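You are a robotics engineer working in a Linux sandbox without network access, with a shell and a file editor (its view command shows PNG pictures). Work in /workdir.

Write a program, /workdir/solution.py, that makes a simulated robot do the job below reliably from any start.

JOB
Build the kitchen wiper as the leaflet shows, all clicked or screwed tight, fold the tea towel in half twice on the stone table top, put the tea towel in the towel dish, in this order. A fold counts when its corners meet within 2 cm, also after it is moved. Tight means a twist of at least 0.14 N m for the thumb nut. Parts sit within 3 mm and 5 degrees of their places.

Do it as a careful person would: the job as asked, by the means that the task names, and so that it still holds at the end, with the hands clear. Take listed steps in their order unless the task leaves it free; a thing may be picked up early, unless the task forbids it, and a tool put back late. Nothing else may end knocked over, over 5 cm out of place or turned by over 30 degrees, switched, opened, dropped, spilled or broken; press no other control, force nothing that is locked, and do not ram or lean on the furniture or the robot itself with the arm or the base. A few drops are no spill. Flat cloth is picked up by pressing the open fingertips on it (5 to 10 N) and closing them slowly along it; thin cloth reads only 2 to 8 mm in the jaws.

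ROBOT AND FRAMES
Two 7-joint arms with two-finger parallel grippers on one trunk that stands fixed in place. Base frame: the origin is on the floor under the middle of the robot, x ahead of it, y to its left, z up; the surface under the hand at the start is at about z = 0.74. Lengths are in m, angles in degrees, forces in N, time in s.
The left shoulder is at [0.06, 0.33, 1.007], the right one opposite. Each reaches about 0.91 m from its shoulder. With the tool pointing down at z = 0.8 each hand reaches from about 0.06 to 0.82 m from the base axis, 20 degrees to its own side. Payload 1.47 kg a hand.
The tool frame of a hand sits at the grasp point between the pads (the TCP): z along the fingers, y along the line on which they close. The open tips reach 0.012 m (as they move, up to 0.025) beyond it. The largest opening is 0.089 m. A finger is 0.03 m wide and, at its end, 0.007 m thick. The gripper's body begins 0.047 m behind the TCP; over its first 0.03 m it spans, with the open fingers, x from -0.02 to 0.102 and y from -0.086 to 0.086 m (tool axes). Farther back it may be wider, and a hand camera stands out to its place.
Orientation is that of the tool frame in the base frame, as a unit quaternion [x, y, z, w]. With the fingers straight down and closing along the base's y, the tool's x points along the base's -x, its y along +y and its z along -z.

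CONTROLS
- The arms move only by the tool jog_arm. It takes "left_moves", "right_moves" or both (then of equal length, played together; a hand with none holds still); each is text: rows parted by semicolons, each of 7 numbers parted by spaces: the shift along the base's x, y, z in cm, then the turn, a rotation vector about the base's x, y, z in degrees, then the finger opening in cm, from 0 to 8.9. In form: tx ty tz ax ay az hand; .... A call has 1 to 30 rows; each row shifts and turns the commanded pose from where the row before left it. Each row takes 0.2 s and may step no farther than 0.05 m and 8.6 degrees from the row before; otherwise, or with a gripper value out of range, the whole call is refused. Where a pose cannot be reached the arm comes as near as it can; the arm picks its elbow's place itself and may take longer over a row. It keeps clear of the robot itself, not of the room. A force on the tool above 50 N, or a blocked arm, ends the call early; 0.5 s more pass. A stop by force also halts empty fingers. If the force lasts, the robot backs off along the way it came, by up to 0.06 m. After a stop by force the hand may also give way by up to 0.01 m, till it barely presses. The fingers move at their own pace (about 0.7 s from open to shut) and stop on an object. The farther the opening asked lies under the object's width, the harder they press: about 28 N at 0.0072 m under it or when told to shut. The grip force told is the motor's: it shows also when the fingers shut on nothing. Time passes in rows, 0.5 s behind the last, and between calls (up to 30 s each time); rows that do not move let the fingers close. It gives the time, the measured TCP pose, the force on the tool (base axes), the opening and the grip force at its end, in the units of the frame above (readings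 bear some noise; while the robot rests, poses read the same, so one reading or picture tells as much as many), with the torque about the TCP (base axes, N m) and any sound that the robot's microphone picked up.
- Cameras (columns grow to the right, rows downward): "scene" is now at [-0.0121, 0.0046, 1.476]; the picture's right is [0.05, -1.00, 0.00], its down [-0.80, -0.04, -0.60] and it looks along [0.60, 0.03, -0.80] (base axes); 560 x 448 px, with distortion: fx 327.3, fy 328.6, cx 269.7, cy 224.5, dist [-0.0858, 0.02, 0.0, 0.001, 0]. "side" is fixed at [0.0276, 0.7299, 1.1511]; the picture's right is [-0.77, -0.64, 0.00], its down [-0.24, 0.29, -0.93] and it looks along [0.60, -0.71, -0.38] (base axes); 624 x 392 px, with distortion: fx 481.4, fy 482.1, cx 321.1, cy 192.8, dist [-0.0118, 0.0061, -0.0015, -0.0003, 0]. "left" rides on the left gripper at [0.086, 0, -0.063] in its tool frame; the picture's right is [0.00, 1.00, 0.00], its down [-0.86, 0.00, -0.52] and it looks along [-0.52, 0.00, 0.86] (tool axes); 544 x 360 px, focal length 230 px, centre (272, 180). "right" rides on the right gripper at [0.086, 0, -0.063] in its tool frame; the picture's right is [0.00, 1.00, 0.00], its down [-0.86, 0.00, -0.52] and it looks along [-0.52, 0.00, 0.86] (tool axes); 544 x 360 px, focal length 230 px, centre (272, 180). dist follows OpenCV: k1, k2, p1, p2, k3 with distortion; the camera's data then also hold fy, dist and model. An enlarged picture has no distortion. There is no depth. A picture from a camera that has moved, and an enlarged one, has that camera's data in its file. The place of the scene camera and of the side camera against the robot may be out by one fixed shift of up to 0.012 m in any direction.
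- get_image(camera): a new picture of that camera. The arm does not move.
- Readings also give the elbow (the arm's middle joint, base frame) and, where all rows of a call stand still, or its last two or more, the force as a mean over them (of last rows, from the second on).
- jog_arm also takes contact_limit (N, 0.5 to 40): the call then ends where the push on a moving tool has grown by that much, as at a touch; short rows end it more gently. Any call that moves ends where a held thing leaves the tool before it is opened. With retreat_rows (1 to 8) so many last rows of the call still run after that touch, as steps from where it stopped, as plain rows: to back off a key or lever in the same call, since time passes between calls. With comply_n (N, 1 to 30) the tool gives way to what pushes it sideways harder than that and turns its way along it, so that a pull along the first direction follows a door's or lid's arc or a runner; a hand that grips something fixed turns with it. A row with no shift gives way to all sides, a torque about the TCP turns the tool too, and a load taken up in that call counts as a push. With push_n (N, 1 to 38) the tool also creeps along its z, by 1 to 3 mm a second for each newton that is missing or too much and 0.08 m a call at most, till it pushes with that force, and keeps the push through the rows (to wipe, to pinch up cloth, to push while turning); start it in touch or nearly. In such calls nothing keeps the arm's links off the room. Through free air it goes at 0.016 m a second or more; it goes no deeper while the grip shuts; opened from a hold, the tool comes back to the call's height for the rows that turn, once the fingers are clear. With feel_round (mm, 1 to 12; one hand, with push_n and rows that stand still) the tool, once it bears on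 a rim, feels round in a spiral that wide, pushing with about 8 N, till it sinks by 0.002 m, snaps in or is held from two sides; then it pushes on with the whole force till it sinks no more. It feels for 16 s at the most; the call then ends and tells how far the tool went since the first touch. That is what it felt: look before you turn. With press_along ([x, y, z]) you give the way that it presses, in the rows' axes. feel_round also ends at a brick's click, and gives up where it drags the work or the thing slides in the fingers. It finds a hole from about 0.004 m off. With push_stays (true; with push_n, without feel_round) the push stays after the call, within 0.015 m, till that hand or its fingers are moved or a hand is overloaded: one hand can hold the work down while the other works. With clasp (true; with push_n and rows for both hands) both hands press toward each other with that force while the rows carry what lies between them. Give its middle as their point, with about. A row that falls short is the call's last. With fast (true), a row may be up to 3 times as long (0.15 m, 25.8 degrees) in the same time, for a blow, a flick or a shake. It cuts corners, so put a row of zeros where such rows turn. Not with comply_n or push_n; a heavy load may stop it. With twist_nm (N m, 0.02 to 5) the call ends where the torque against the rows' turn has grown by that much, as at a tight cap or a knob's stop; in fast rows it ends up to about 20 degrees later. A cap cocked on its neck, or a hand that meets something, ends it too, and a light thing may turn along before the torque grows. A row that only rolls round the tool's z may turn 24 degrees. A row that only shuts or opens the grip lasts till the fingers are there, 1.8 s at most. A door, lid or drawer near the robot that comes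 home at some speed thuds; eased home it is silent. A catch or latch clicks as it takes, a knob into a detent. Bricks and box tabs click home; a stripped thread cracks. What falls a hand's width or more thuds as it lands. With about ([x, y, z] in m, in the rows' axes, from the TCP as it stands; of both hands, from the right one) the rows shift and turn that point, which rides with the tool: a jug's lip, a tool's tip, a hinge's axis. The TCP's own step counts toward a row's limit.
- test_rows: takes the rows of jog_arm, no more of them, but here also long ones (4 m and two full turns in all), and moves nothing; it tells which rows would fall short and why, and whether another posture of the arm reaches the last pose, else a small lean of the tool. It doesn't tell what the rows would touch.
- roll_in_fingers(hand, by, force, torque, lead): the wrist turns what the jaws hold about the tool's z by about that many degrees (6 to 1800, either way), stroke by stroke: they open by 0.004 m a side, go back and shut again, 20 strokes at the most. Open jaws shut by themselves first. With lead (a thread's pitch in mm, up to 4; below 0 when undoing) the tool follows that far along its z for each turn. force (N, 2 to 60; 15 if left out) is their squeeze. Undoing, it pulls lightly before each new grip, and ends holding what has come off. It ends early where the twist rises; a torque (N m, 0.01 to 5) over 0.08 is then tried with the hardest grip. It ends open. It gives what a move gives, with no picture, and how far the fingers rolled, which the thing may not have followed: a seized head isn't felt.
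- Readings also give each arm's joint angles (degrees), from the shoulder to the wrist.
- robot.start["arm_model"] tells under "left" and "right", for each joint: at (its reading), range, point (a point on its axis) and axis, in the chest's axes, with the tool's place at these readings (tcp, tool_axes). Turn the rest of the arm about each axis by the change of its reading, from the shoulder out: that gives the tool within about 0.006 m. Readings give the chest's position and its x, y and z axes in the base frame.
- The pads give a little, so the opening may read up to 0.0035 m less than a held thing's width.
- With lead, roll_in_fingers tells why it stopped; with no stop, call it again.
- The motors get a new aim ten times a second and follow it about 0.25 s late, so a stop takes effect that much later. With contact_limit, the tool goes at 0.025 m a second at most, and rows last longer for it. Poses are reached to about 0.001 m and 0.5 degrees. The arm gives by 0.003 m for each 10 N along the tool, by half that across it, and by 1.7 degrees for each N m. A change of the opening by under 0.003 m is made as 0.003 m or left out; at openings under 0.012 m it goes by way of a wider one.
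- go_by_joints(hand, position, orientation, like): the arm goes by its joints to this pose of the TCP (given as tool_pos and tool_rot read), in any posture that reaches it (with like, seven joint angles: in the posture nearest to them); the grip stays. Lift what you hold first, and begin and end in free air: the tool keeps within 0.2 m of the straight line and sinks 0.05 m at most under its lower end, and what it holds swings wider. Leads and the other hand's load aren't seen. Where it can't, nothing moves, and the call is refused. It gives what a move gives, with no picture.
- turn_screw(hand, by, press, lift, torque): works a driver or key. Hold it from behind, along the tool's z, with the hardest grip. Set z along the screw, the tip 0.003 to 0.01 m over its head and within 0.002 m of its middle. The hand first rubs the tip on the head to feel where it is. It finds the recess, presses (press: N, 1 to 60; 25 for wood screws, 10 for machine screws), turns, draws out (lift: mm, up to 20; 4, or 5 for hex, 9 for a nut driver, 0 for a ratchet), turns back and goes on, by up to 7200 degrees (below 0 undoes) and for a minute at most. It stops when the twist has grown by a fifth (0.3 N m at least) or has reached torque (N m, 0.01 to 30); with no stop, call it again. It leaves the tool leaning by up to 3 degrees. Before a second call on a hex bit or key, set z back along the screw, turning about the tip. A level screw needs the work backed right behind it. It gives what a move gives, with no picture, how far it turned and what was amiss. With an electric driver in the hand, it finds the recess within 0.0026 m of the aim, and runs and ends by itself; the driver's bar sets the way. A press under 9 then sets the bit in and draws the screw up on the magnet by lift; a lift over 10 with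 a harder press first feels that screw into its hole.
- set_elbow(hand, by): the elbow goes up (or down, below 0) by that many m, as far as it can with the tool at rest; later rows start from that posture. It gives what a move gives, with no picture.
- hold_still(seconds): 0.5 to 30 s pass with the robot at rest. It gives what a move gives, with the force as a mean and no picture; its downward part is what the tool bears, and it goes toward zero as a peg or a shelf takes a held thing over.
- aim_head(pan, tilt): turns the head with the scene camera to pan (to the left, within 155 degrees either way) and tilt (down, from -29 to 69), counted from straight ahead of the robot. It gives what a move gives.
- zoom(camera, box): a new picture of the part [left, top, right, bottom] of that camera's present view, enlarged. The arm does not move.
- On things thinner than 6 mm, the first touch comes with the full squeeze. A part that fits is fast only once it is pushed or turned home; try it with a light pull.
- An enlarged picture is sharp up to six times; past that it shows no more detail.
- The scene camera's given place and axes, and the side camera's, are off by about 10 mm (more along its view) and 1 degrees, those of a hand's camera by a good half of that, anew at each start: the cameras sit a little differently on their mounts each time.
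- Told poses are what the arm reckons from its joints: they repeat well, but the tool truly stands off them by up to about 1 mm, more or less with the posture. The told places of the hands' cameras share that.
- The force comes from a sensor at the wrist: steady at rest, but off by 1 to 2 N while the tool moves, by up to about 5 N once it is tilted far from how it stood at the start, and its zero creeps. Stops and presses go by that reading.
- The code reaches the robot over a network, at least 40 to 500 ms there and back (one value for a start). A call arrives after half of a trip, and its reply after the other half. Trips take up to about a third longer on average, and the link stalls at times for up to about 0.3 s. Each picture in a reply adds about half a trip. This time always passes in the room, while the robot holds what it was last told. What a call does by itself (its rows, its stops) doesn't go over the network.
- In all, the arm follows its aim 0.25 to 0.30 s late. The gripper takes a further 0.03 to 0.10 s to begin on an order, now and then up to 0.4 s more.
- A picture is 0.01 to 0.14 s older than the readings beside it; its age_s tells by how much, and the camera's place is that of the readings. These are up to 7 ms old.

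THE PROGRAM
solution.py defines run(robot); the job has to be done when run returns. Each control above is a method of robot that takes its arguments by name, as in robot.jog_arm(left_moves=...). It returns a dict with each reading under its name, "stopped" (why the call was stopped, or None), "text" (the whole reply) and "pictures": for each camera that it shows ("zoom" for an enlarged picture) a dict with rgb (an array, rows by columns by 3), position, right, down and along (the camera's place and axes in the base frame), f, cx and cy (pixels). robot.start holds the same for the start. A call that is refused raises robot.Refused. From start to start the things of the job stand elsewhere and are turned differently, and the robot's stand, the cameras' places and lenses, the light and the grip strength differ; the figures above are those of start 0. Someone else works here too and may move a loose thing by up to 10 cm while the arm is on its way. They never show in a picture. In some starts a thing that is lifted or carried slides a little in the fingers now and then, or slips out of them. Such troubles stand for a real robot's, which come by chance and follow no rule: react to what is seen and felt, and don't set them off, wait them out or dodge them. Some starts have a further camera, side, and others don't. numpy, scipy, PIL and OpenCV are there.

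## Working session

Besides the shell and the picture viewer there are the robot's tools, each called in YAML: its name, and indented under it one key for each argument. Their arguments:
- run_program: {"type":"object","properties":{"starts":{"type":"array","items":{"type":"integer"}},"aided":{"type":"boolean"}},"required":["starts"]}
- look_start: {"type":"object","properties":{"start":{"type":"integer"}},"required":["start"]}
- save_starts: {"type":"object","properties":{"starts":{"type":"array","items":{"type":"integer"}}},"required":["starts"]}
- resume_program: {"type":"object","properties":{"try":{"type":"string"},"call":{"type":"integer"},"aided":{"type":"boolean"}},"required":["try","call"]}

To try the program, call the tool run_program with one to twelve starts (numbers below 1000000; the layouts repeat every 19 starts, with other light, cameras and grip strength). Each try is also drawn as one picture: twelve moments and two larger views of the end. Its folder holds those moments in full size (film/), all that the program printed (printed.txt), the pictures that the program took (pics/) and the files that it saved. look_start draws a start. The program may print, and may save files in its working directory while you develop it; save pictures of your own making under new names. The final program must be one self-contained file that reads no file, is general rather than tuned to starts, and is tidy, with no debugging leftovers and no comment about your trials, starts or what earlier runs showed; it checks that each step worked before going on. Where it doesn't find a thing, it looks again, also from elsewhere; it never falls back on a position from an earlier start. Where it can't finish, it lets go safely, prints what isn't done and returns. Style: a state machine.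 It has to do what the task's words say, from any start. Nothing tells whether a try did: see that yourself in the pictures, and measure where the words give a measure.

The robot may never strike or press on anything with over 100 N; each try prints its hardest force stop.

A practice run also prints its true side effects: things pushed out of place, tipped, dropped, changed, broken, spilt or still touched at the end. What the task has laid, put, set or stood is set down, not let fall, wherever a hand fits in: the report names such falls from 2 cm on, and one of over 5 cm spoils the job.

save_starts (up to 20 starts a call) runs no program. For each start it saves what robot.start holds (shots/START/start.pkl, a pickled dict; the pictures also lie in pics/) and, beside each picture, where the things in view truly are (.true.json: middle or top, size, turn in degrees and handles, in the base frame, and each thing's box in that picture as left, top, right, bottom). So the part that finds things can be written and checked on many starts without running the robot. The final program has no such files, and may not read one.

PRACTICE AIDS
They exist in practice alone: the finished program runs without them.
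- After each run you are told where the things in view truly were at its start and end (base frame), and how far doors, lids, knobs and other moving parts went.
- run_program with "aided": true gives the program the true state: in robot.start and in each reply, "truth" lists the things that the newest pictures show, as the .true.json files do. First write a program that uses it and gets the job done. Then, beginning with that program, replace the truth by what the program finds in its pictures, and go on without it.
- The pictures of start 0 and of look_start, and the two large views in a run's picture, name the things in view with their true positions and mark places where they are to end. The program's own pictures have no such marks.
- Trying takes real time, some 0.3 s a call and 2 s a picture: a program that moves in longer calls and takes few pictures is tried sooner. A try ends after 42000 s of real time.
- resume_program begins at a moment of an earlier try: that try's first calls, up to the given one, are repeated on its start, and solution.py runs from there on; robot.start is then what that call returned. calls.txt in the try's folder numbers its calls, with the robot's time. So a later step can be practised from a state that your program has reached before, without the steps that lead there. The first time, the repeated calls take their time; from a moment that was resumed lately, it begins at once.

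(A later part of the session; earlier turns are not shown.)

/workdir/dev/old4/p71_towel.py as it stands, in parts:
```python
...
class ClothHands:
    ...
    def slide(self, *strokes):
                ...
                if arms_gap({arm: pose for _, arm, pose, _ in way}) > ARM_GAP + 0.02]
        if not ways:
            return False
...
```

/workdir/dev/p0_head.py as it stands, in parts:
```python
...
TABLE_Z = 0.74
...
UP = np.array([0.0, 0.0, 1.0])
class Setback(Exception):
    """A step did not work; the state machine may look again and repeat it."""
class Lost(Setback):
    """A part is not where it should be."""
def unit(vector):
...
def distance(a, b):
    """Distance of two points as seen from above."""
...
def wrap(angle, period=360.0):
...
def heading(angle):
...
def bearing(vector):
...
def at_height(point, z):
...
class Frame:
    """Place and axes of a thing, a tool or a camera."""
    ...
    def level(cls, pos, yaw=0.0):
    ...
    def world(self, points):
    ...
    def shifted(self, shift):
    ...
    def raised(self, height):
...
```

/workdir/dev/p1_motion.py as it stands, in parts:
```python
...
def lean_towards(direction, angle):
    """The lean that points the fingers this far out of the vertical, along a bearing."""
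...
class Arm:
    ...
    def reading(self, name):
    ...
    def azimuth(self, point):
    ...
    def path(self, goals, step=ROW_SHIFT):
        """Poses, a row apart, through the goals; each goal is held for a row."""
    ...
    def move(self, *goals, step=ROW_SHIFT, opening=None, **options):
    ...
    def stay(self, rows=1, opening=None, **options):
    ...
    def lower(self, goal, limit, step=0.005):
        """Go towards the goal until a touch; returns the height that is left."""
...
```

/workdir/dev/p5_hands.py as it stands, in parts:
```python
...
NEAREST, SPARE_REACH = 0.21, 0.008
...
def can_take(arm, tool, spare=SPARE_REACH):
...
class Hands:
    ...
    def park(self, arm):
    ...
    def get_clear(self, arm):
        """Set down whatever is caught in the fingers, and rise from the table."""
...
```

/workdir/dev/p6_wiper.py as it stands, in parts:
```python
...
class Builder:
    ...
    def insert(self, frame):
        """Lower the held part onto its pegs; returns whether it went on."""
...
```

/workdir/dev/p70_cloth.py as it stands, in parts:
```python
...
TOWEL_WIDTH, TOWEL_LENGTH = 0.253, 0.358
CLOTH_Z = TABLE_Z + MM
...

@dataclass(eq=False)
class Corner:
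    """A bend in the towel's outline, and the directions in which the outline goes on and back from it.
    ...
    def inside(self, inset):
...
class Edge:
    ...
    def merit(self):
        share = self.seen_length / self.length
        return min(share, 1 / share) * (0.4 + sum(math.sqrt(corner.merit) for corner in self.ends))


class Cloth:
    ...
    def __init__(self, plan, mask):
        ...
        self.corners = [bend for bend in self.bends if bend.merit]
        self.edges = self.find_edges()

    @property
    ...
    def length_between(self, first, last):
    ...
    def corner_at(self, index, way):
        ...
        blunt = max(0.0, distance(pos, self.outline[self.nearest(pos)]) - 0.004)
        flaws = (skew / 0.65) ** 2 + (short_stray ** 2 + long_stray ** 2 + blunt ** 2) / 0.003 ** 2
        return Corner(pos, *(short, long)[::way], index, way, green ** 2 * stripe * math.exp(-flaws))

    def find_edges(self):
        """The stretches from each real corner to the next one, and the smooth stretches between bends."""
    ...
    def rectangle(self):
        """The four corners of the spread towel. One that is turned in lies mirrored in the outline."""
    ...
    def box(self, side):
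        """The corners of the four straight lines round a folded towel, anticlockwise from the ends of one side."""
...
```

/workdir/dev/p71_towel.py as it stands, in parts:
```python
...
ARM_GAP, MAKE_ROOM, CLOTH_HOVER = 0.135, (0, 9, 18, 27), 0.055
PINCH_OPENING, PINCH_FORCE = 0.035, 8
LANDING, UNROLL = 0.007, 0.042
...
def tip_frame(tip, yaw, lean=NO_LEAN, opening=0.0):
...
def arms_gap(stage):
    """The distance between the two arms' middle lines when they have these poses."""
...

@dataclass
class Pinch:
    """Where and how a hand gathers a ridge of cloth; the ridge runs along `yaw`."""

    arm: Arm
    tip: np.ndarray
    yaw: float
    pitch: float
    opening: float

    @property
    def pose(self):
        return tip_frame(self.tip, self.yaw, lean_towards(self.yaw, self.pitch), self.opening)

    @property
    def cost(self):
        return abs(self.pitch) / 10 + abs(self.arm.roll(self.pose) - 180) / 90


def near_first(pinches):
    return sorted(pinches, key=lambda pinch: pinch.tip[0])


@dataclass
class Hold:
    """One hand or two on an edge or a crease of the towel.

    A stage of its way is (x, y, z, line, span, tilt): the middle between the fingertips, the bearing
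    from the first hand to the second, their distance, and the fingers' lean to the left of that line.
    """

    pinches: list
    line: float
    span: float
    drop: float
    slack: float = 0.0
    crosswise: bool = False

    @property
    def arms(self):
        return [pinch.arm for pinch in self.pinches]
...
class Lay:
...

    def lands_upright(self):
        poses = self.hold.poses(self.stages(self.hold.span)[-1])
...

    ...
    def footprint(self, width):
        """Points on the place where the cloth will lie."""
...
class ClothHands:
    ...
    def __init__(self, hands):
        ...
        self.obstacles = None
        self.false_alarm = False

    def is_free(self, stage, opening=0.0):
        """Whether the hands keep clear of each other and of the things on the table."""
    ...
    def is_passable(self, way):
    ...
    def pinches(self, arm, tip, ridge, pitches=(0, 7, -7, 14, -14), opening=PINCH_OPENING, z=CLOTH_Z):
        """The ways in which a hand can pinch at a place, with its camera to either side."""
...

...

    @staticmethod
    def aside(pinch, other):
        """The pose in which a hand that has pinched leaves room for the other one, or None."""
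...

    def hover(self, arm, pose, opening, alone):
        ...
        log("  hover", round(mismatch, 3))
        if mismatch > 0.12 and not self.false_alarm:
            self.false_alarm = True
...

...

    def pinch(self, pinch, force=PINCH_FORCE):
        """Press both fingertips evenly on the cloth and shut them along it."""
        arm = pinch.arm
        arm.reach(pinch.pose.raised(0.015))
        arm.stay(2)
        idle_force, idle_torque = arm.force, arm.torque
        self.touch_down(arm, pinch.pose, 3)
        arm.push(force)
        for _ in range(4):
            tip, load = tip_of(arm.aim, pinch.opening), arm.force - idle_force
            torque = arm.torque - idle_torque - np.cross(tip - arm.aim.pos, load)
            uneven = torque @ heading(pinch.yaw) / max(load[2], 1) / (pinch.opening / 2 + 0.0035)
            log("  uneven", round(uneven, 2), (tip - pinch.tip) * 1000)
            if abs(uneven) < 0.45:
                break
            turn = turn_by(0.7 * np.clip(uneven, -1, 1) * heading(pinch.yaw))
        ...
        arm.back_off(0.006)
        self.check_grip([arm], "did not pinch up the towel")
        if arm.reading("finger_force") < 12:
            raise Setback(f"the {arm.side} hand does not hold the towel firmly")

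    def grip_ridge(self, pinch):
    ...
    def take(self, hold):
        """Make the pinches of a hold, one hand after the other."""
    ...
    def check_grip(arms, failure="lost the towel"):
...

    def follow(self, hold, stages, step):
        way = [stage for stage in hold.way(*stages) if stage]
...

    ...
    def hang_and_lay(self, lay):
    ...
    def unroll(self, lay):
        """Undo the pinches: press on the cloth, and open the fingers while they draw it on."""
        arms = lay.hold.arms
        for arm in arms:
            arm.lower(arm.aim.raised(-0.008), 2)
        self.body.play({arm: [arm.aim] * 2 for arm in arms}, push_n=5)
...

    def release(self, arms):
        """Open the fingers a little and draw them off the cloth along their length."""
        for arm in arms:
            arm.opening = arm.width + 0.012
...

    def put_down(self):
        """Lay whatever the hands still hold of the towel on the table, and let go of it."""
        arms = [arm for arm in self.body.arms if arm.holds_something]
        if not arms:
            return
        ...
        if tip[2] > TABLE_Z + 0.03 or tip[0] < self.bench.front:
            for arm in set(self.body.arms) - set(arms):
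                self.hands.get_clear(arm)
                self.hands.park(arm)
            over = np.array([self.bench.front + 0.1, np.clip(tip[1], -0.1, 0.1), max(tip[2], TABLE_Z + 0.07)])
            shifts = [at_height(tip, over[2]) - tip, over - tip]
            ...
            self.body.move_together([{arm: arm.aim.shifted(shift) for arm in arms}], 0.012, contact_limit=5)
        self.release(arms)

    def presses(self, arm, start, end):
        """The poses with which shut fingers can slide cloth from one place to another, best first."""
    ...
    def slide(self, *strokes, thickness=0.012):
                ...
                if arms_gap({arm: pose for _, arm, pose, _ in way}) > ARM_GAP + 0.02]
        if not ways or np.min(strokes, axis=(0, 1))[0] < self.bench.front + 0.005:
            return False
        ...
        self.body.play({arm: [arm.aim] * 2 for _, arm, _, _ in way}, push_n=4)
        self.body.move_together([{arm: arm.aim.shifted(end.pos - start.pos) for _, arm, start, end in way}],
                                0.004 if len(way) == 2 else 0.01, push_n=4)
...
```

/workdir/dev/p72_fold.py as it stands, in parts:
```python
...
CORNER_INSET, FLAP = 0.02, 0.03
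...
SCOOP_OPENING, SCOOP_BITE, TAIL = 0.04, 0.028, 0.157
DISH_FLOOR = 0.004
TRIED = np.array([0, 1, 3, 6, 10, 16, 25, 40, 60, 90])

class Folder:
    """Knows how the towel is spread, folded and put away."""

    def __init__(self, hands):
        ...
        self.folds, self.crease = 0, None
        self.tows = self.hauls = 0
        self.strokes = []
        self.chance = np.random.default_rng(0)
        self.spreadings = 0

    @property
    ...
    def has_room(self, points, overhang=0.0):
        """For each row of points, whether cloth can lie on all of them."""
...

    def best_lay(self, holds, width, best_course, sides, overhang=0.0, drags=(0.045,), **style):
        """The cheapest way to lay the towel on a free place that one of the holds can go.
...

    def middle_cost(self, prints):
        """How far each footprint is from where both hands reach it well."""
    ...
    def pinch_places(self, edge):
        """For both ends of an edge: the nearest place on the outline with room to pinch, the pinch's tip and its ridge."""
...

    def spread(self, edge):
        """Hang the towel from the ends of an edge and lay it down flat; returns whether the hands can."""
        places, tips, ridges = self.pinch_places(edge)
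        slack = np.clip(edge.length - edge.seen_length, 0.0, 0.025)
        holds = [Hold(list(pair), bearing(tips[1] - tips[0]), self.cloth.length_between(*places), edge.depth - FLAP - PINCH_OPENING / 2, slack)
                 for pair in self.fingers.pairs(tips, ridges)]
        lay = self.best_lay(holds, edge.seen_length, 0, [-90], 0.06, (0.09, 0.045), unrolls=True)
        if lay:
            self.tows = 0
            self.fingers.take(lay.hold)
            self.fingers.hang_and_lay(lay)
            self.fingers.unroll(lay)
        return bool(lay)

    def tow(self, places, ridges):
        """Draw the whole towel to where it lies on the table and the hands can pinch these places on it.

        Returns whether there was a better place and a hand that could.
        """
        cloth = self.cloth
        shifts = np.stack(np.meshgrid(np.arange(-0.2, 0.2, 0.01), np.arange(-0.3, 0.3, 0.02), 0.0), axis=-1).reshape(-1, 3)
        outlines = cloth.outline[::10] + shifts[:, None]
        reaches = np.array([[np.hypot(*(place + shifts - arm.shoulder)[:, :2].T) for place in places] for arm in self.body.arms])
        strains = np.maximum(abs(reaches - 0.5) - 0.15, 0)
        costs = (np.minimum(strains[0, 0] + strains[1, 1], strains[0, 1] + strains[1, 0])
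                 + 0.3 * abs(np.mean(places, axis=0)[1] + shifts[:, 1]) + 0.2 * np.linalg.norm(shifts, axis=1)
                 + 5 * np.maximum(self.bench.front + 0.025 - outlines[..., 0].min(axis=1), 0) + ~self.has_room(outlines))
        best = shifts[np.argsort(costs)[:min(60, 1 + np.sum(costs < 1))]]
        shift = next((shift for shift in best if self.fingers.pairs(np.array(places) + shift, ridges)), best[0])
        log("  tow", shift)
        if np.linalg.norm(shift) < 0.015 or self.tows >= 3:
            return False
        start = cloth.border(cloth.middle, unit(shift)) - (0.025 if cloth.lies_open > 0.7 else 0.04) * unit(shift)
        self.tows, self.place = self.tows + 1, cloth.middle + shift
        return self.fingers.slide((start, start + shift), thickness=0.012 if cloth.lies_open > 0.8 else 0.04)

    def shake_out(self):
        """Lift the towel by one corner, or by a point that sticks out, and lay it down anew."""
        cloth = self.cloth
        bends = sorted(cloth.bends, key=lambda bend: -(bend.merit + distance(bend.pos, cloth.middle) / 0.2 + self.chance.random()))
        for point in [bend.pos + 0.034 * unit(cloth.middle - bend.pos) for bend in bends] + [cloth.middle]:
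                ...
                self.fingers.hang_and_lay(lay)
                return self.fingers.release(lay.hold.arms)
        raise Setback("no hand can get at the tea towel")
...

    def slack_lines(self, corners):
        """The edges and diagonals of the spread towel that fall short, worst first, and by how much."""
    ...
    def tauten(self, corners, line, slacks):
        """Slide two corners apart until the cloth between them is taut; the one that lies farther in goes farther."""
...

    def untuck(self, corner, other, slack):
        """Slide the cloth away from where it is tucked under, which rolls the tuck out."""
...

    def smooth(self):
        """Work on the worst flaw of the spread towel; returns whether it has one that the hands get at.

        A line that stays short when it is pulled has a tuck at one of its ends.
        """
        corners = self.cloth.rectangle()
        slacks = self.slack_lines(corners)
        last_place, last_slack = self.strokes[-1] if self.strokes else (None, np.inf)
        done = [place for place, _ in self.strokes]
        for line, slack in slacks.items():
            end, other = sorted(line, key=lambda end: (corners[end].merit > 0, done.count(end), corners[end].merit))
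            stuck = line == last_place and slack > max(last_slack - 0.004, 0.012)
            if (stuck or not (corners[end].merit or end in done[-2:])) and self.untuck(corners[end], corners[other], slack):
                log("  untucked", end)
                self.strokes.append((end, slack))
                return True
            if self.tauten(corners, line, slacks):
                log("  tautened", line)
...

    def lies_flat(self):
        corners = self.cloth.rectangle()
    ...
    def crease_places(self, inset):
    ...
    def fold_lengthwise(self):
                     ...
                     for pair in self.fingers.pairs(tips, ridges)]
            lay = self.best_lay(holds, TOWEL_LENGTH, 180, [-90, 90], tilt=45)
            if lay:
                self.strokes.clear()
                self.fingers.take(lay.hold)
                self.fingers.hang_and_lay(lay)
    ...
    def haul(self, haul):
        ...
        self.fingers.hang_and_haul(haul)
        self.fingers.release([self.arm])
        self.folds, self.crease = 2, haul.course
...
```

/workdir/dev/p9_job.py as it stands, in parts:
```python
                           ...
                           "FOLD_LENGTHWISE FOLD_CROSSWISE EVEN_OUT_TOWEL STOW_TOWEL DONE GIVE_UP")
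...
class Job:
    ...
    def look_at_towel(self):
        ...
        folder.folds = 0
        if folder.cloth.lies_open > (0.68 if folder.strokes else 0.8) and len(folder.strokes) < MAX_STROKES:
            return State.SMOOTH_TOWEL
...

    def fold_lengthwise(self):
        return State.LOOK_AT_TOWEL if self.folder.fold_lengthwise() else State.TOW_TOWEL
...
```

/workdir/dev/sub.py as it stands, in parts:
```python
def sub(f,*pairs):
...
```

View /workdir/pics/m.png

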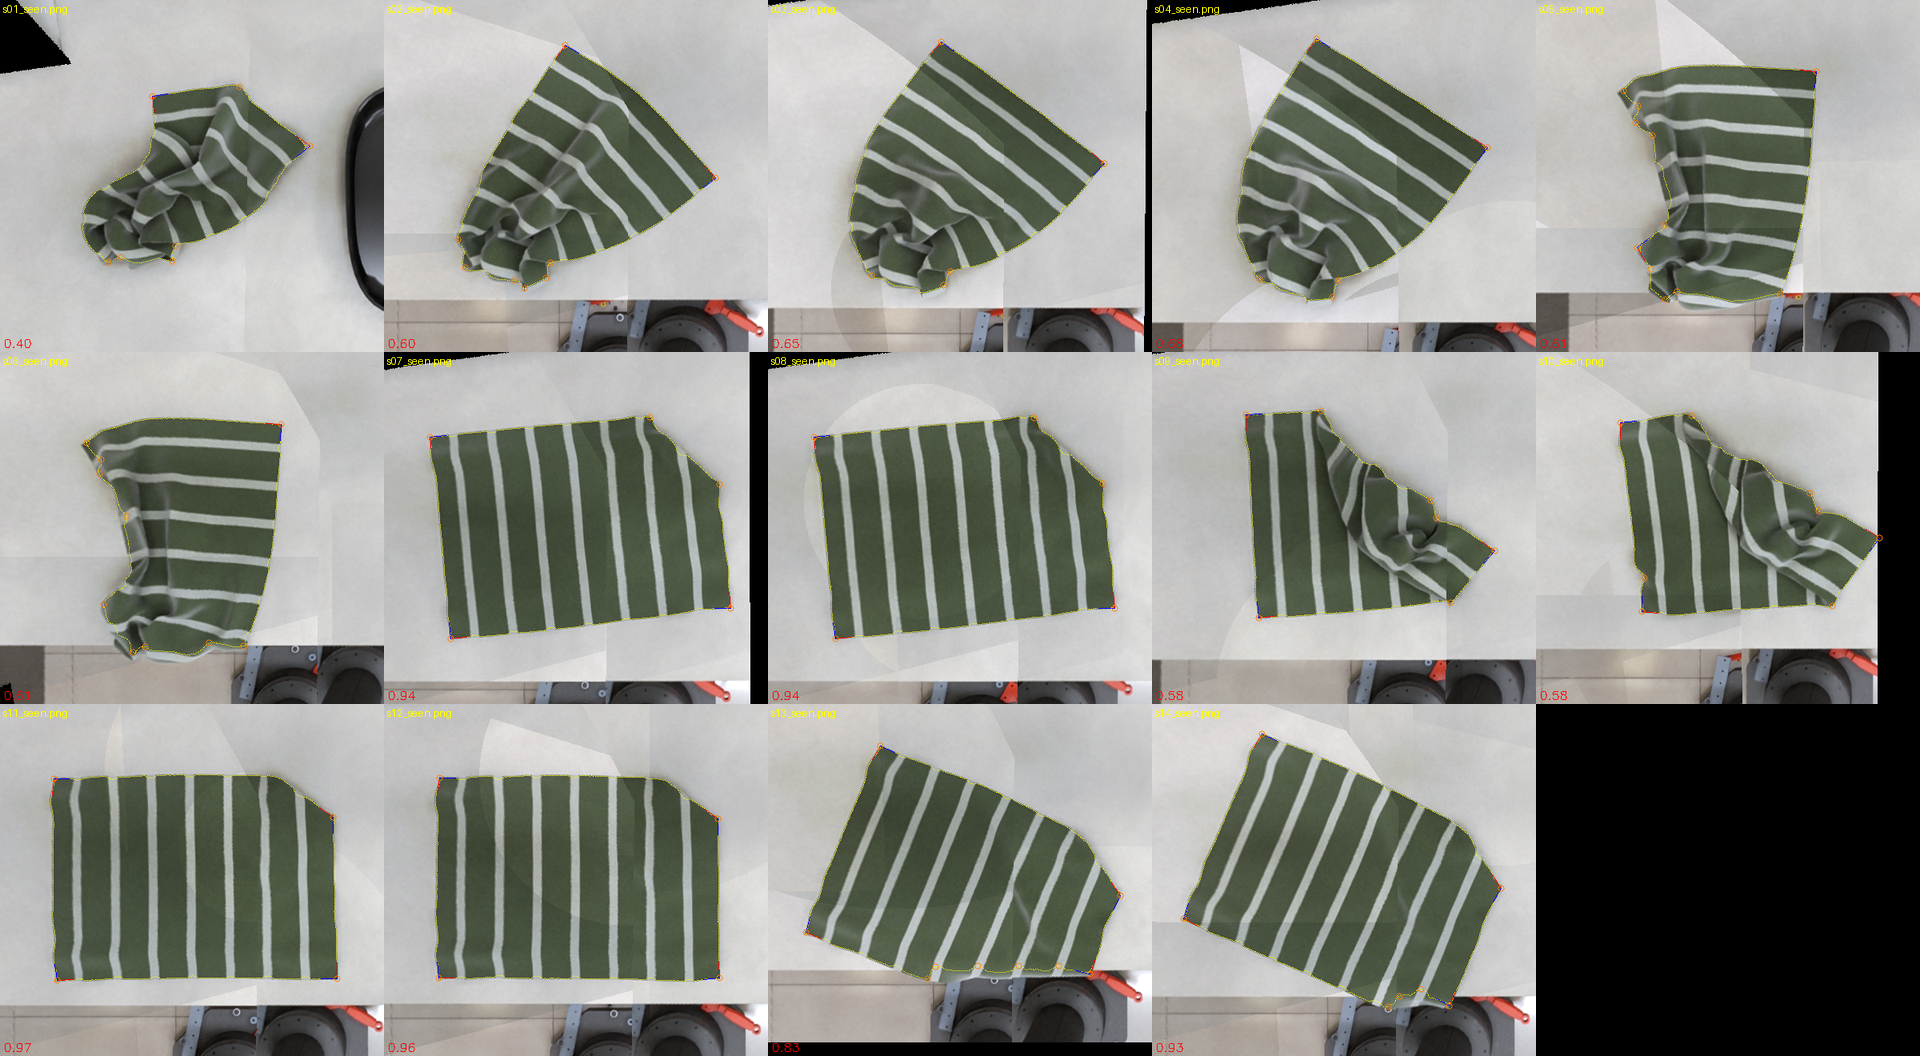

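```bash
cd /workdir/runs/065_start1; grep -B9 "SETBACK the right hand does not" log.txt | cut -c1-190; grep -B7 "SETBACK the left hand did not" log.txt | cut -c1-190; cd /workdir/dev; cat t_sp.py lib.py; python3 - <<'E'
import pickle,sys
sys.path.insert(0,'.')
d=open('/workdir/runs/065_start1/ck0132.pkl','rb').read(); print(b'own_corners' in d, b'truth' in d)
d=open('/workdir/runs/064_start1/ck0117.pkl','rb').read(); print(b'own_corners' in d, b'truth' in d)
E
```

```text
219 t451.8 jog_ r 5 {'contact_limit': 3} [0.4588 0.0323 0.7662] y155.8 l0.0 F [0.5 0.2 1.6] Tz 0.01 g 0.0348 0.0 J31/12 stopped in row 5 (right hand): TOUCH
220 t453.2 jog_ r 3 {'push_n': 8} [0.4589 0.0326 0.7658] y155.8 l0.2 F [-0.7 -0.4  8.6] Tz 0.0 g 0.0352 1.1 J31/12 
  uneven 0.96 [0.4489 0.4113 0.5633]
221 t454.3 jog_ r 1 {'push_n': 8} [0.459  0.0327 0.7658] y155.8 l0.4 F [-0.5 -0.4  6.8] Tz 0.01 g 0.0352 0.6 J31/12 
222 t455.5 jog_ r 2 {'push_n': 8} [0.4591 0.0328 0.7657] y155.8 l0.4 F [-1.3 -1.   8.8] Tz 0.01 g 0.0352 1.0 J31/12 
  uneven 0.15 [0.5139 0.4427 0.3805]
223 t463.5 jog_ r 7 {'push_n': 8} [0.4593 0.0324 0.7661] y155.8 l0.6 F [-0.1 -1.2  8.1] Tz 0.0 g 0.0056 4.2 J31/12 
224 t464.5 jog_ r 1  [0.458  0.0315 0.7682] y155.8 l0.7 F [ 0.4  0.  -0.1] Tz 0.0 g 0.0052 3.1 J31/12 
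225 t465.5 jog_ r 1  [0.4589 0.0324 0.7724] y155.8 l0.6 F [ 0.4 -0.1  0. ] Tz 0.0 g 0.0052 2.9 J31/12 
SETBACK the right hand does not hold the towel firmly
336 t657.8 jog_ l 2  [0.7201 0.107  0.7798] y-178.7 l0.1 F [-0.7  0.2 -0.4] Tz -0.01 g 0.0344 0.0 J20/-4 
337 t659.6 jog_ l 5 {'contact_limit': 3} [0.7207 0.1073 0.7672] y-178.7 l0.1 F [-0.5 -0.1  0.4] Tz 0.0 g 0.0344 0.1 J20/-4 stopped in row 5 (left hand): TOUCH
338 t661.1 jog_ l 3 {'push_n': 8} [0.721  0.1072 0.7669] y-178.7 l0.4 F [-2.1  0.3  8. ] Tz 0.0 g 0.0348 0.6 J20/-3 
  uneven -0.34 [0.6755 0.2208 1.6047]
339 t663.9 jog_ l 7 {'push_n': 8} [0.7211 0.1068 0.7667] y-178.7 l0.4 F [-0.3  0.2  7.3] Tz 0.0 g 0.0 22.5 J20/-4 
340 t664.9 jog_ l 1  [0.7199 0.1076 0.7667] y-178.7 l0.3 F [-0.7 -0.3  2.1] Tz 0.0 g 0.0 22.9 J20/-3 
341 t666.0 jog_ l 1  [0.7203 0.1071 0.7715] y-178.7 l0.6 F [-0.7  0.1 -0.7] Tz 0.0 g 0.0 22.6 J21/-4 stopped in row 1 (left hand): the held thing left the tool; the commanded pose is now the
SETBACK the left hand did not pinch up the towel
# offline: rebuild Cloth from the old seen pictures and run the decisions
exec(open('/workdir/dev/lib.py').read().replace("os.path.dirname(os.path.abspath(__file__))","'/workdir/dev'"))
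import time
def cloth_from_png(path,middle):
    im=np.array(Image.open(path).convert('RGB'))[::-1,::-1].copy(); f=im.astype(int)
    bad=((f.max(2)==255)&(f.min(2)==0))|((f[...,0]>f[...,1]+60)); im=cv2.inpaint(im,bad.astype(np.uint8),2,cv2.INPAINT_TELEA)
    pl=Plan.__new__(Plan); pl.step=MM; pl.z=CLOTH_Z; pl.low=np.array(middle)-[0.2,0.22]; pl.raw=im.astype(np.float32)/200; pl.seen=im.max(2)>0; pl.colour=pl.raw/pl.bare_top()
    return pl
def middles(run):
    return [[float(v) for v in re.search(r'\[(.*?)\]',l).group(1).split()] for l in open(f'/workdir/runs/{run}/log.txt') if l.startswith('RESULT seen')]
class Done(Exception): pass
def dry(job):
    F=job.folder=Folder(job.hands); G=F.fingers; G.obstacles=job.bench.obstacles(towel=False)
    def take(h): print('   TAKE',[(p.arm.side,p.tip[:2].round(3),p.pitch) for p in h.pinches],'span %.3f drop %.3f'%(h.span,h.drop)); raise Done
    sl=G.slide
    def slide(*s,**k):
        try: return sl(*s,**k)
        except Done: print('   SLIDE',[(a[:2].round(3),(b-a)[:2].round(3)) for a,b in s]); raise
    def hover(*a,**k): raise Done
    G.take,G.slide,G.hover=take,slide,hover
    return F
def decide(job):
    t=time.time(); st=State.SMOOTH_TOWEL if job.folder.cloth.lies_open>0.8 else State.SPREAD_TOWEL
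    try:
        while st is not State.LOOK_AT_TOWEL: st=getattr(job,st.name.lower())()
    except Done: pass
    print('   ',st.name,'%.1fs'%(time.time()-t))
CK={0:532,1:543,2:479,3:485,4:504,7:561,8:490,13:483,14:495,15:487,17:513,18:480}
if __name__=='__main__':
  for a in sys.argv[1:]:
    s,n=map(int,a.split(':')); job=load_ck(f'063_start{s}/ck{CK[s]:04d}.pkl'); F=dry(job)
    pl=cloth_from_png(f'/workdir/runs/063_start{s}/s{n:02d}_seen.png',middles(f'063_start{s}')[n-1])
    dark=pl.under(job.bench.dish.frame.world(1.3*DISH_SOLID)); dark[:max(0,round((job.bench.front-pl.low[0])/MM))]=True
    F.fingers.cloth=Cloth(pl,max(blobs(towel_mask(pl,dark)&pl.seen,5000),key=np.sum)); print(a,'%.2f'%F.cloth.lies_open); decide(job)
import glob,os,pickle,json,sys
_d=os.path.dirname(os.path.abspath(__file__))
for _f in sorted(glob.glob(_d+'/p[0-9]*.py')):
    exec(compile(open(_f).read(),_f,'exec'))
np.set_printoptions(precision=4,suppress=True,linewidth=170)
from PIL import Image
def overlay(view,items,scale=2):
    im=cv2.resize(np.clip(view.colour*140,0,255).astype(np.uint8),None,fx=scale,fy=scale,interpolation=cv2.INTER_CUBIC)
    for shape,frame,*bl in items:
        for p in view.outline(shape,frame,*bl)[3]:
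            cv2.circle(im,tuple(np.round(((p+0.5)*scale-0.5)*8).astype(int).tolist()),6,(0,255,0),-1,cv2.LINE_AA,3)
    return im
def sheet(ims,cols=3,out='/workdir/pics/m.png',scale=1):
    if scale!=1: ims=[cv2.resize(i,None,fx=scale,fy=scale,interpolation=cv2.INTER_AREA) for i in ims]
    h=max(i.shape[0] for i in ims); w=max(i.shape[1] for i in ims)
    W=np.zeros((h*((len(ims)+cols-1)//cols),w*min(cols,len(ims)),3),np.uint8)
    for j,i in enumerate(ims): W[h*(j//cols):h*(j//cols)+i.shape[0],w*(j%cols):w*(j%cols)+i.shape[1]]=i
    Image.fromarray(W).save(out)
def load_pic(path):
    p=json.load(open(path[:-4]+'.json')); p['rgb']=np.array(Image.open(path).convert('RGB')); return p
def true_things(s):
    th={}
    for f in sorted(glob.glob(f'/workdir/shots/{s%19}/pics/*.true.json')):
        for t in json.load(open(f))['things']: th[(t['name'],tuple(t.get('centre',t.get('top'))))]=t
    return list(th.values())
def true_frame(t):
    f=Frame.level(at_height(t['centre'],0.74),t['yaw'])
    o={'rubber strip':4,'wiper handle':-93.75}.get(t['name'],0)
    return Frame(f.world([0,o*MM,0]),f.axes)
log=print
def load_ck(path):
    table={'dish':DISH,**{'k%d'%i:k for i,k in enumerate(KINDS)},**{'w%d'%i:k for i,k in enumerate(WORK_KINDS) if i},**{'s%d'%i:k for i,k in enumerate(SEATS)},'robot':None}
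    class U(pickle.Unpickler):
        def persistent_load(s,k): return table[k]
        def find_class(s,m,n): return globals()[n] if n in globals() and not m.startswith(('numpy','scipy','builtins','copyreg')) else super().find_class(m,n)
    return U(open('/workdir/runs/'+path,'rb')).load()
def draw(*a): pass
COUNT=[0]
def shot(*a): pass
def seen(*a): pass
def gaps(*a): pass
False True
False True
```

```bash
cd /workdir/dev; mkdir -p old5; cp p*.py old5/; cat sub.py; cat > /tmp/e.py <<'E'
from sub import *
f='p71_towel.py'
between(f,'@dataclass\nclass Lay:','    def lands_upright(self):','''@dataclass
class Lay:
    """A way to lay hanging cloth down: the hands move along `course` and finish at `end`.

    With `outside`, the cloth is first let down beside the table, at that x, so that the table's edge
    strokes it flat, and the pinches are unrolled at the end.
    """

    hold: Hold
    end: np.ndarray
    course: float
    line: float
    tilt: float = 0.0
    outside: float = None

    @property
    def unrolls(self):
        return self.outside is not None

    @property
    def hanging(self):
        """Where the hands are when the cloth hangs free."""
        hold, ahead = self.hold, heading(self.course)
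        if self.unrolls:
            run = (self.end[..., :1] - self.outside + hold.span / 2 * abs(ahead[1])) / ahead[0]
            return self.end - run * ahead + (hold.drop + 0.05) * UP
        return self.end - (hold.drop + 0.045) * ahead + (hold.drop + 0.015) * UP

    def stages(self, span):
        """From hanging free to landed; a last step back lays the flap beyond the fingers out ahead."""
        if self.unrolls:
            way = [self.hanging - 0.15 * UP, self.end + 0.01 * (heading(self.course) + UP), self.end - 0.003 * UP]
        else:
            way = [(self.hanging + self.end) / 2, self.end]
        stages = [np.array([*middle, self.line, span, 0.0]) for middle in (self.hanging, *way)]
        stages[-1][5] = self.tilt * np.sign(wrap(self.line - self.course))
        return stages

    def may_reach(self):
        """For each of many ends, whether the hands' distances from their shoulders leave a chance."""
        hold, chance = self.hold, True
        landing = (self.end + UNROLL * heading(self.course), 0.715) if self.unrolls else (self.end, 0.85)
        for (arm, side), (middles, farthest) in itertools.product(zip(hold.arms, (-1, 1)), (landing, (self.hanging, 0.88))):
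            reach = np.hypot(*(middles + side * hold.span / 2 * heading(self.line) - arm.shoulder)[:, :2].T)
            chance &= (NEAREST < reach) & (reach < farthest)
        return chance

''')
sub(f,'''        self.false_alarm = False

''','''        self.holders = []
        self.false_alarm = False

''')
sub(f,'mismatch > 0.12','mismatch > 0.14')
between(f,'    def pinch(self, pinch, force=PINCH_FORCE):','        arm.stay(2)\n','''    def pinch(self, pinch, force=PINCH_FORCE):
        """Pinch up the cloth; fingers that slide over it try again wider and harder."""
        arm = pinch.arm
        self.gather(pinch, force)
        if not arm.holds_something or arm.reading("finger_force") < 12:
            arm.stay(opening=arm.width + 0.012)
            arm.move(arm.aim.raised(0.015))
            self.gather(replace(pinch, opening=pinch.opening + 0.01), 10)
        self.check_grip([arm], "did not pinch up the towel")

    def gather(self, pinch, force):
        """Press both fingertips evenly on the cloth and shut them along it."""
        arm = pinch.arm
        arm.reach(pinch.pose.raised(0.015), opening=pinch.opening)
''')
sub(f,'''        self.check_grip([arm], "did not pinch up the towel")
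        if arm.reading("finger_force") < 12:
            raise Setback(f"the {arm.side} hand does not hold the towel firmly")
''','')
between(f,'    @staticmethod\n    def check_grip','    def follow(','''    def check_grip(self, arms, failure="lost the towel"):
        for arm in arms:
            if not arm.holds_something:
                raise Lost(f"the {arm.side} hand {failure}")
            if arm not in self.holders:
                self.holders.append(arm)

''')
sub(f,'''        arms = lay.hold.arms
        for arm in arms:
            arm.lower(''','''        arms, self.holders = lay.hold.arms, []
        for arm in arms:
            arm.lower(''')
sub(f,'''    def release(self, arms):
        """Open the fingers a little and draw them off the cloth along their length."""
''','''    def release(self):
        """Open the fingers a little and draw them off the cloth along their length."""
        arms, self.holders = self.holders, []
''')
sub(f,'''        arms = [arm for arm in self.body.arms if arm.holds_something]
''','''        arms = self.holders
''')
sub(f,'''            for arm in set(self.body.arms) - set(arms):
                self.hands.get_clear(arm)
                self.hands.park(arm)
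''','')
sub(f,'self.release(arms)','self.release()')
between(f,'    def presses(self','        if not ways or','''    def presses(self, arm, start, end, turn=0.0):
        """The poses with which shut fingers can slide cloth from one place to another and turn it, with their costs."""
        found = []
        for roll, tilt in itertools.product((180, 120, 240), (0, 15, 30)):
            yaw, lean = arm.azimuth(start) + roll, lean_towards(arm.azimuth(start), tilt)
            poses = [tip_frame(at_height(start, CLOTH_Z), yaw, lean), tip_frame(at_height(end, CLOTH_Z), yaw + turn, lean)]
            if all(can_take(arm, pose.raised(CLOTH_HOVER)) and self.is_free({arm: pose}) for pose in poses):
                found.append((tilt + abs(roll - 180) / 10, arm, *poses))
        return found if min(start[0], end[0]) > self.bench.front + 0.005 else []

    def slide(self, *strokes, thickness=0.012):
        """Slide places on the towel over the table, each from a start to an end; returns whether the hands can."""
        ways = [way for arms in (self.body.arms, self.body.arms[::-1])
                for way in itertools.product(*(self.presses(arm, *stroke) for arm, stroke in zip(arms, strokes)))
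                if arms_gap({arm: pose for _, arm, pose, _ in way}) > ARM_GAP + 0.02]
''')
sub(f,'        if not ways or np.min(strokes, axis=(0, 1))[0] < self.bench.front + 0.005:','        if not ways:')
sub(f,'arm: arm.aim.shifted(end.pos - start.pos) for','arm: end.shifted(arm.aim.pos - start.pos) for')

f='p72_fold.py'
sub(f,'''        self.tows = self.hauls = 0
        self.strokes = []
        self.chance = np.random.default_rng(0)
        self.spreadings = 0
''','''        self.tugs = self.tows = self.hauls = self.spreadings = 0
        self.strokes = []
        self.chance = np.random.default_rng(0)
''')
between(f,'    def best_lay(','    def middle_cost','''    def best_lay(self, kinds, width, best_course=None):
        """The cheapest way to lay the towel on a free place; `kinds` are the lays to choose from, wherever they end."""
        ends = np.stack(np.meshgrid(self.bench.front + np.arange(0.03, 0.5, 0.015), np.arange(-0.3, 0.3, 0.03),
                                    TABLE_Z + LANDING), axis=-1).reshape(-1, 3)
        lays = []
        for kind in kinds:
            prints = kind.footprint(width) - kind.end + ends[:, None]
            costs = (self.middle_cost(prints) + abs(kind.line - kind.hold.line) / 180 + sum(pinch.cost for pinch in kind.hold.pinches) / 3
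                     + (0 if best_course is None else abs(wrap(kind.course - best_course)) / 30))
            usable = np.flatnonzero(self.has_room(prints, OVERHANG * kind.unrolls) & replace(kind, end=ends).may_reach())
            lays += [(costs[index], replace(kind, end=ends[index])) for index in usable[np.argsort(costs[usable])][TRIED[TRIED < len(usable)]]]
        for count, (_, lay) in enumerate(sorted(lays, key=lambda option: option[0])):
            stages = lay.stages(lay.hold.span)
            if (all(self.fingers.is_passable(lay.hold.way(*part)) for part in (stages[-1:], stages[:1], stages, lay.lift))
                    and (not lay.unrolls or lay.lands_upright())):
                log("  lay", lay.end, round(lay.course), round(lay.line - lay.hold.line), "tried", count)
                self.place = lay.footprint(width).mean(axis=0)
                self.tugs = self.tows = 0
                self.strokes.clear()
                return lay
        return None

''')
sub(f,'DISH_FLOOR = 0.004','DISH_FLOOR, OVERHANG = 0.004, 0.085')
sub(f,'''

class Folder:''','''

def lays_from(holds, sides=(-90,), **style):
    """Lays in all directions; `sides` are their courses, counted from the line between the hands."""
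    return [Lay(hold, np.zeros(3), hold.line + turn + side, hold.line + turn, **style)
            for hold in holds for turn in np.arange(-180, 180, 15) - wrap(hold.line, 15) for side in sides]


class Folder:''')
between(f,'    def spread(self, edge):','    def slack_lines','''    def spread(self, edge):
        """Hang the towel from the ends of an edge and draw it flat onto the table; returns whether the hands can."""
        places, tips, ridges = self.pinch_places(edge)
        slack = np.clip(edge.length - edge.seen_length, 0.0, 0.025)
        holds = [Hold(list(pair), bearing(tips[1] - tips[0]), self.cloth.length_between(*places), edge.depth - FLAP - PINCH_OPENING / 2, slack)
                 for pair in self.fingers.pairs(tips, ridges)]
        kinds = lays_from(holds, outside=max(self.bench.front - 0.06, 0.195))
        lay = self.best_lay([kind for kind in kinds if abs(wrap(kind.course)) < 35], edge.seen_length, 0)
        if lay:
            self.spreadings += 1
            self.fingers.take(lay.hold)
            self.fingers.hang_and_lay(lay)
            self.fingers.unroll(lay)
        return bool(lay)

    def tug(self, edge):
        """Pull at one end of an edge that falls short, and at the other one the next time; returns whether it did."""
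        if edge.length - edge.seen_length < 0.012 or self.tugs >= 2 or self.cloth.lies_open > 0.8:
            return False
        self.tugs += 1
        corner = edge.ends[self.tugs % 2]
        start = corner.inside(0.022)
        end = start - 0.08 * (corner.backward if self.tugs % 2 else corner.onward)
        log("  tug", start, end)
        return self.has_room(end[None]) and self.fingers.slide((start, end), thickness=0.03)

    @property
    def overhangs(self):
        return self.cloth.outline[:, 0].min() < self.bench.front + 0.003

    def tow(self, places, ridges, period=180):
        """Draw the whole towel to where the hands, side by side, can pinch two places on it; returns whether it did.

        The towel swings in behind the point by which it is drawn. With a period of 360 the first place is for the right hand.
        """
        cloth, front = self.cloth, self.bench.front
        if self.tows >= 4:
            return False
        is_flat, outline = cloth.lies_open > 0.65, cloth.outline[::15].copy()
        hanging = outline[:, 0] < front + 0.003
        outline[hanging, 0] -= is_flat * min(OVERHANG, (TOWEL_WIDTH * TOWEL_LENGTH - cloth.area) / (0.015 * hanging.sum() + 0.03))
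        strokes, ends = [], []
        for point, angle, length in itertools.product([*cloth.outline[::60], *(bend.pos for bend in cloth.bends)],
                                                      range(-90, 91, 15), np.arange(0.03, 0.3, 0.03)):
            start = point + (0.03 if is_flat else 0.04) * unit(cloth.middle - point)
            lever = distance(start, cloth.middle)
            turn = angle - 2 * math.degrees(math.atan(math.tan(math.radians(angle / 2)) * math.exp(-length * lever / (lever ** 2 + 0.15 * cloth.area))))
            strokes.append((start, start + length * heading(bearing(start - cloth.middle) + angle), turn))
            ends.append(Frame.level(*strokes[-1][1:]).world(np.vstack([places, outline]) - start))
        pairs, outlines = np.split(np.array(ends), [2], axis=1)
        strains = np.array([np.maximum(abs(np.linalg.norm((pairs - arm.shoulder)[..., :2], axis=-1) - 0.5) - 0.16, 0) for arm in self.body.arms])
        skews = np.array([abs(wrap(bearing(second - first) - 90, period)) for first, second in pairs])
        costs = (np.minimum(strains[0, :, 0] + strains[1, :, 1], strains[0, :, 1] + strains[1, :, 0]) + 0.3 * abs(pairs[..., 1].mean(axis=1))
                 + np.maximum(skews - 30, 0) / 400 + [0.15 * distance(start, end) + abs(turn) / 2000 for start, end, turn in strokes]
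                 + 3 * np.maximum(front + 0.025 - outlines[..., 0].min(axis=1), 0) + ~self.has_room(outlines, 1.0))
        for index in np.argsort(costs)[:400]:
            if self.fingers.slide(strokes[index], thickness=0.012 if cloth.lies_open > 0.8 else 0.04):
                log("  tow", *strokes[index], round(costs[index], 3))
                self.tows, self.place = self.tows + 1, outlines[index].mean(axis=0)
                return True
        return False

    def shake_out(self):
        """Lift the towel by one corner, or by a point that sticks out, and lay it down anew."""
        cloth = self.cloth
        bends = sorted(cloth.bends, key=lambda bend: -(bend.merit + distance(bend.pos, cloth.middle) / 0.2 + self.chance.random()))
        for point in [bend.pos + 0.034 * unit(cloth.middle - bend.pos) for bend in bends] + [cloth.middle]:
            ridge = bearing(point - cloth.middle)
            holds = [Hold([pinch], ridge + 90, 0.0, 0.4, crosswise=True)
                     for arm in self.body.arms for pinch in self.fingers.pinches(arm, point, ridge)]
            lay = self.best_lay(lays_from(holds), 0.18)
            if lay:
                self.fingers.take(lay.hold)
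                self.fingers.hang_and_lay(lay)
                return self.fingers.release()
        raise Setback("no hand can get at the tea towel")

    def open_up(self):
        """Do the most promising thing to get the crumpled towel open; the longer it takes, the more is left to chance."""
        merits = {edge: edge.merit * (1 + self.chance.random() * max(0, self.spreadings - 2) / 8) for edge in self.cloth.edges}
        edges = sorted(merits, key=merits.get, reverse=True)
        log("  edges", [(round(float(edge.merit), 2), edge.is_short, round(float(edge.seen_length), 3)) for edge in edges])
        good = [edge for edge in edges if merits[edge] > 0.9 * merits[edges[0]]]
        if not (edges and (self.tug(edges[0]) or any(map(self.spread, good)) or self.tow(*self.pinch_places(edges[0])[1:], 360)
                           or any(map(self.spread, edges[len(good):])))):
            self.shake_out()

''')
between(f,'    def untuck(','    def lies_flat','''    def smooth(self):
        """Tauten the slackest line of the spread towel; returns whether it has one that the hands get at."""
        corners = self.cloth.rectangle()
        slacks = self.slack_lines(corners)
        for line, slack in slacks.items():
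            if self.tauten(corners, line, slacks):
                log("  tautened", line)
                self.strokes.append((line, slack))
                return True
        return False

    def is_tucked(self):
        """Whether a line has stayed short although it was pulled: then a corner is turned in."""
        slacks = self.slack_lines(self.cloth.rectangle())
        return any(slacks.get(line, 0.0) > max(before - 0.005, 0.012) for line, before in self.strokes[-1:])

''')
sub(f,'''            lay = self.best_lay(holds, TOWEL_LENGTH, 180, [-90, 90], tilt=45)
            if lay:
                self.strokes.clear()
''','''            lay = self.best_lay(lays_from(holds, (-90, 90), tilt=45), TOWEL_LENGTH, 180)
            if lay:
''')
sub(f,'self.fingers.release(lay.hold.arms)','self.fingers.release()')
sub(f,'self.fingers.release([self.arm])','self.fingers.release()')

f='p70_cloth.py'
sub(f,'@dataclass\nclass Edge','@dataclass(eq=False)\nclass Edge')
sub(f,'''        share = self.seen_length / self.length
        return min(share, 1 / share) * (0.4 + sum(math.sqrt(corner.merit) for corner in self.ends))
''','''        """It is best to hang the towel from a whole edge with two real corners, and easiest from its far side."""
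        share, skew = self.seen_length / self.length, wrap(bearing(self.ends[1].pos - self.ends[0].pos) - 90)
        return min(share, 1 / share) * (0.4 + sum(math.sqrt(corner.merit) for corner in self.ends)) * (1 - (skew / 400) ** 2)
''')
sub(f,'''        flaws = (skew / 0.65) ** 2 + (short_stray ** 2 + long_stray ** 2 + blunt ** 2) / 0.003 ** 2
''','''        flaws = (skew / 0.65) ** 2 + (short_stray ** 2 + long_stray ** 2 + blunt ** 2) / 0.003 ** 2
''')
sub(f,'''        self.edges = self.find_edges()
''','''        if self.lies_open > 0.85:
            for corner in self.corners:
                corner.merit /= 1 + (np.linalg.norm(self.box(0.0) - corner.pos, axis=1).min() / 0.03) ** 2
        self.edges = self.find_edges()
''')
f='p9_job.py'
between(f,'        if folder.cloth.lies_open > (0.68','    def fold_lengthwise','''        if folder.cloth.lies_open > (0.65 if folder.strokes or folder.overhangs else 0.8) and len(folder.strokes) < MAX_STROKES:
            return State.SPREAD_TOWEL if folder.is_tucked() else State.SMOOTH_TOWEL
        return State.SPREAD_TOWEL

    def spread_towel(self):
        self.folder.open_up()
        return State.LOOK_AT_TOWEL

    def smooth_towel(self):
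        folder = self.folder
        if (folder.overhangs and folder.tow(*folder.crease_places(0.024))) or folder.smooth():
            return State.LOOK_AT_TOWEL
        return State.FOLD_LENGTHWISE if folder.lies_flat() else State.TOW_TOWEL

''')
E
PYTHONPATH=. python3 /tmp/e.py; ./mk.sh; python3 t_sp.py 0:1 1:1 2:1 3:1 4:1 7:1 8:1 13:1 14:1 15:1 17:1 18:1
```

```text
def sub(f,*pairs):
    s=open(f).read()
    if isinstance(pairs[0],str): pairs=[pairs]
    for a,b in pairs:
        assert a in s,(f,a)
        s=s.replace(a,b)
    open(f,'w').write(s)
def between(f,a,b,new):
    s=open(f).read(); i=s.index(a); j=s.index(b,i) if b else len(s)
    open(f,'w').write(s[:i]+new+s[j:])
0:1 0.35
  edges [(2.0, True, 0.233), (0.53, False, 0.179)]
  tug [ 0.6377 -0.1335  0.741 ] [ 0.6158 -0.0565  0.741 ]
   SLIDE [(array([ 0.638, -0.133]), array([-0.022,  0.077]))]
    SPREAD_TOWEL 0.0s
1:1 0.40
  edges [(1.84, True, 0.225), (0.96, False, 0.259), (0.58, False, 0.217)]
  tug [ 0.7974 -0.1805  0.741 ] [ 0.7857 -0.1014  0.741 ]
   SLIDE [(array([ 0.797, -0.181]), array([-0.012,  0.079]))]
    SPREAD_TOWEL 0.0s
2:1 0.39
  edges [(1.81, True, 0.223), (0.88, False, 0.246), (0.59, False, 0.214)]
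  tug [ 0.6966 -0.1793  0.741 ] [ 0.6842 -0.1003  0.741 ]
   SLIDE [(array([ 0.697, -0.179]), array([-0.012,  0.079]))]
    SPREAD_TOWEL 0.0s
3:1 0.36
  edges [(1.96, True, 0.217), (0.17, False, 0.151)]
  tug [ 0.6317 -0.0967  0.741 ] [ 0.6137 -0.0187  0.741 ]
   SLIDE [(array([ 0.632, -0.097]), array([-0.018,  0.078]))]
    SPREAD_TOWEL 0.0s
4:1 0.36
  edges [(0.55, False, 0.201)]
  tug [ 0.6999 -0.2577  0.741 ] [ 0.7399 -0.327   0.741 ]
   SLIDE [(array([ 0.7  , -0.258]), array([ 0.04 , -0.069]))]
    SPREAD_TOWEL 0.0s
7:1 0.39
  edges [(1.78, True, 0.222), (0.88, False, 0.243), (0.57, False, 0.215)]
  tug [ 0.6963 -0.2798  0.741 ] [ 0.6844 -0.2007  0.741 ]
   SLIDE [(array([ 0.696, -0.28 ]), array([-0.012,  0.079]))]
    SPREAD_TOWEL 0.0s
8:1 0.40
  edges [(1.88, True, 0.225), (0.96, False, 0.263), (0.61, False, 0.216)]
  tug [ 0.697  -0.0792  0.741 ] [ 0.6854 -0.0001  0.741 ]
   SLIDE [(array([ 0.697, -0.079]), array([-0.012,  0.079]))]
    SPREAD_TOWEL 0.0s
13:1 0.39
  edges [(0.86, True, 0.205), (0.5, False, 0.191)]
  tug [ 0.7154 -0.1404  0.741 ] [ 0.6577 -0.0851  0.741 ]
   SLIDE [(array([ 0.715, -0.14 ]), array([-0.058,  0.055]))]
    SPREAD_TOWEL 0.0s
14:1 0.40
  edges [(1.56, True, 0.224), (0.5, False, 0.215), (0.19, False, 0.171)]
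  tug [ 0.7465 -0.0806  0.741 ] [ 0.7341 -0.0015  0.741 ]
   SLIDE [(array([ 0.746, -0.081]), array([-0.012,  0.079]))]
    SPREAD_TOWEL 0.0s
15:1 0.42
  edges [(1.96, True, 0.223), (0.73, False, 0.233), (0.21, False, 0.193)]
  tug [ 0.6509 -0.0968  0.741 ] [ 0.6456 -0.017   0.741 ]
   SLIDE [(array([ 0.651, -0.097]), array([-0.005,  0.08 ]))]
    SPREAD_TOWEL 0.0s
17:1 0.36
  edges [(1.5, True, 0.196), (0.54, False, 0.225)]
  tug [ 0.7283 -0.1644  0.741 ] [ 0.725  -0.0845  0.741 ]
   SLIDE [(array([ 0.728, -0.164]), array([-0.003,  0.08 ]))]
    SPREAD_TOWEL 0.0s
18:1 0.40
  edges [(0.79, False, 0.24)]
  tug [ 0.6236 -0.2454  0.741 ] [ 0.6847 -0.2971  0.741 ]
   SLIDE [(array([ 0.624, -0.245]), array([ 0.061, -0.052]))]
    SPREAD_TOWEL 0.0s
```

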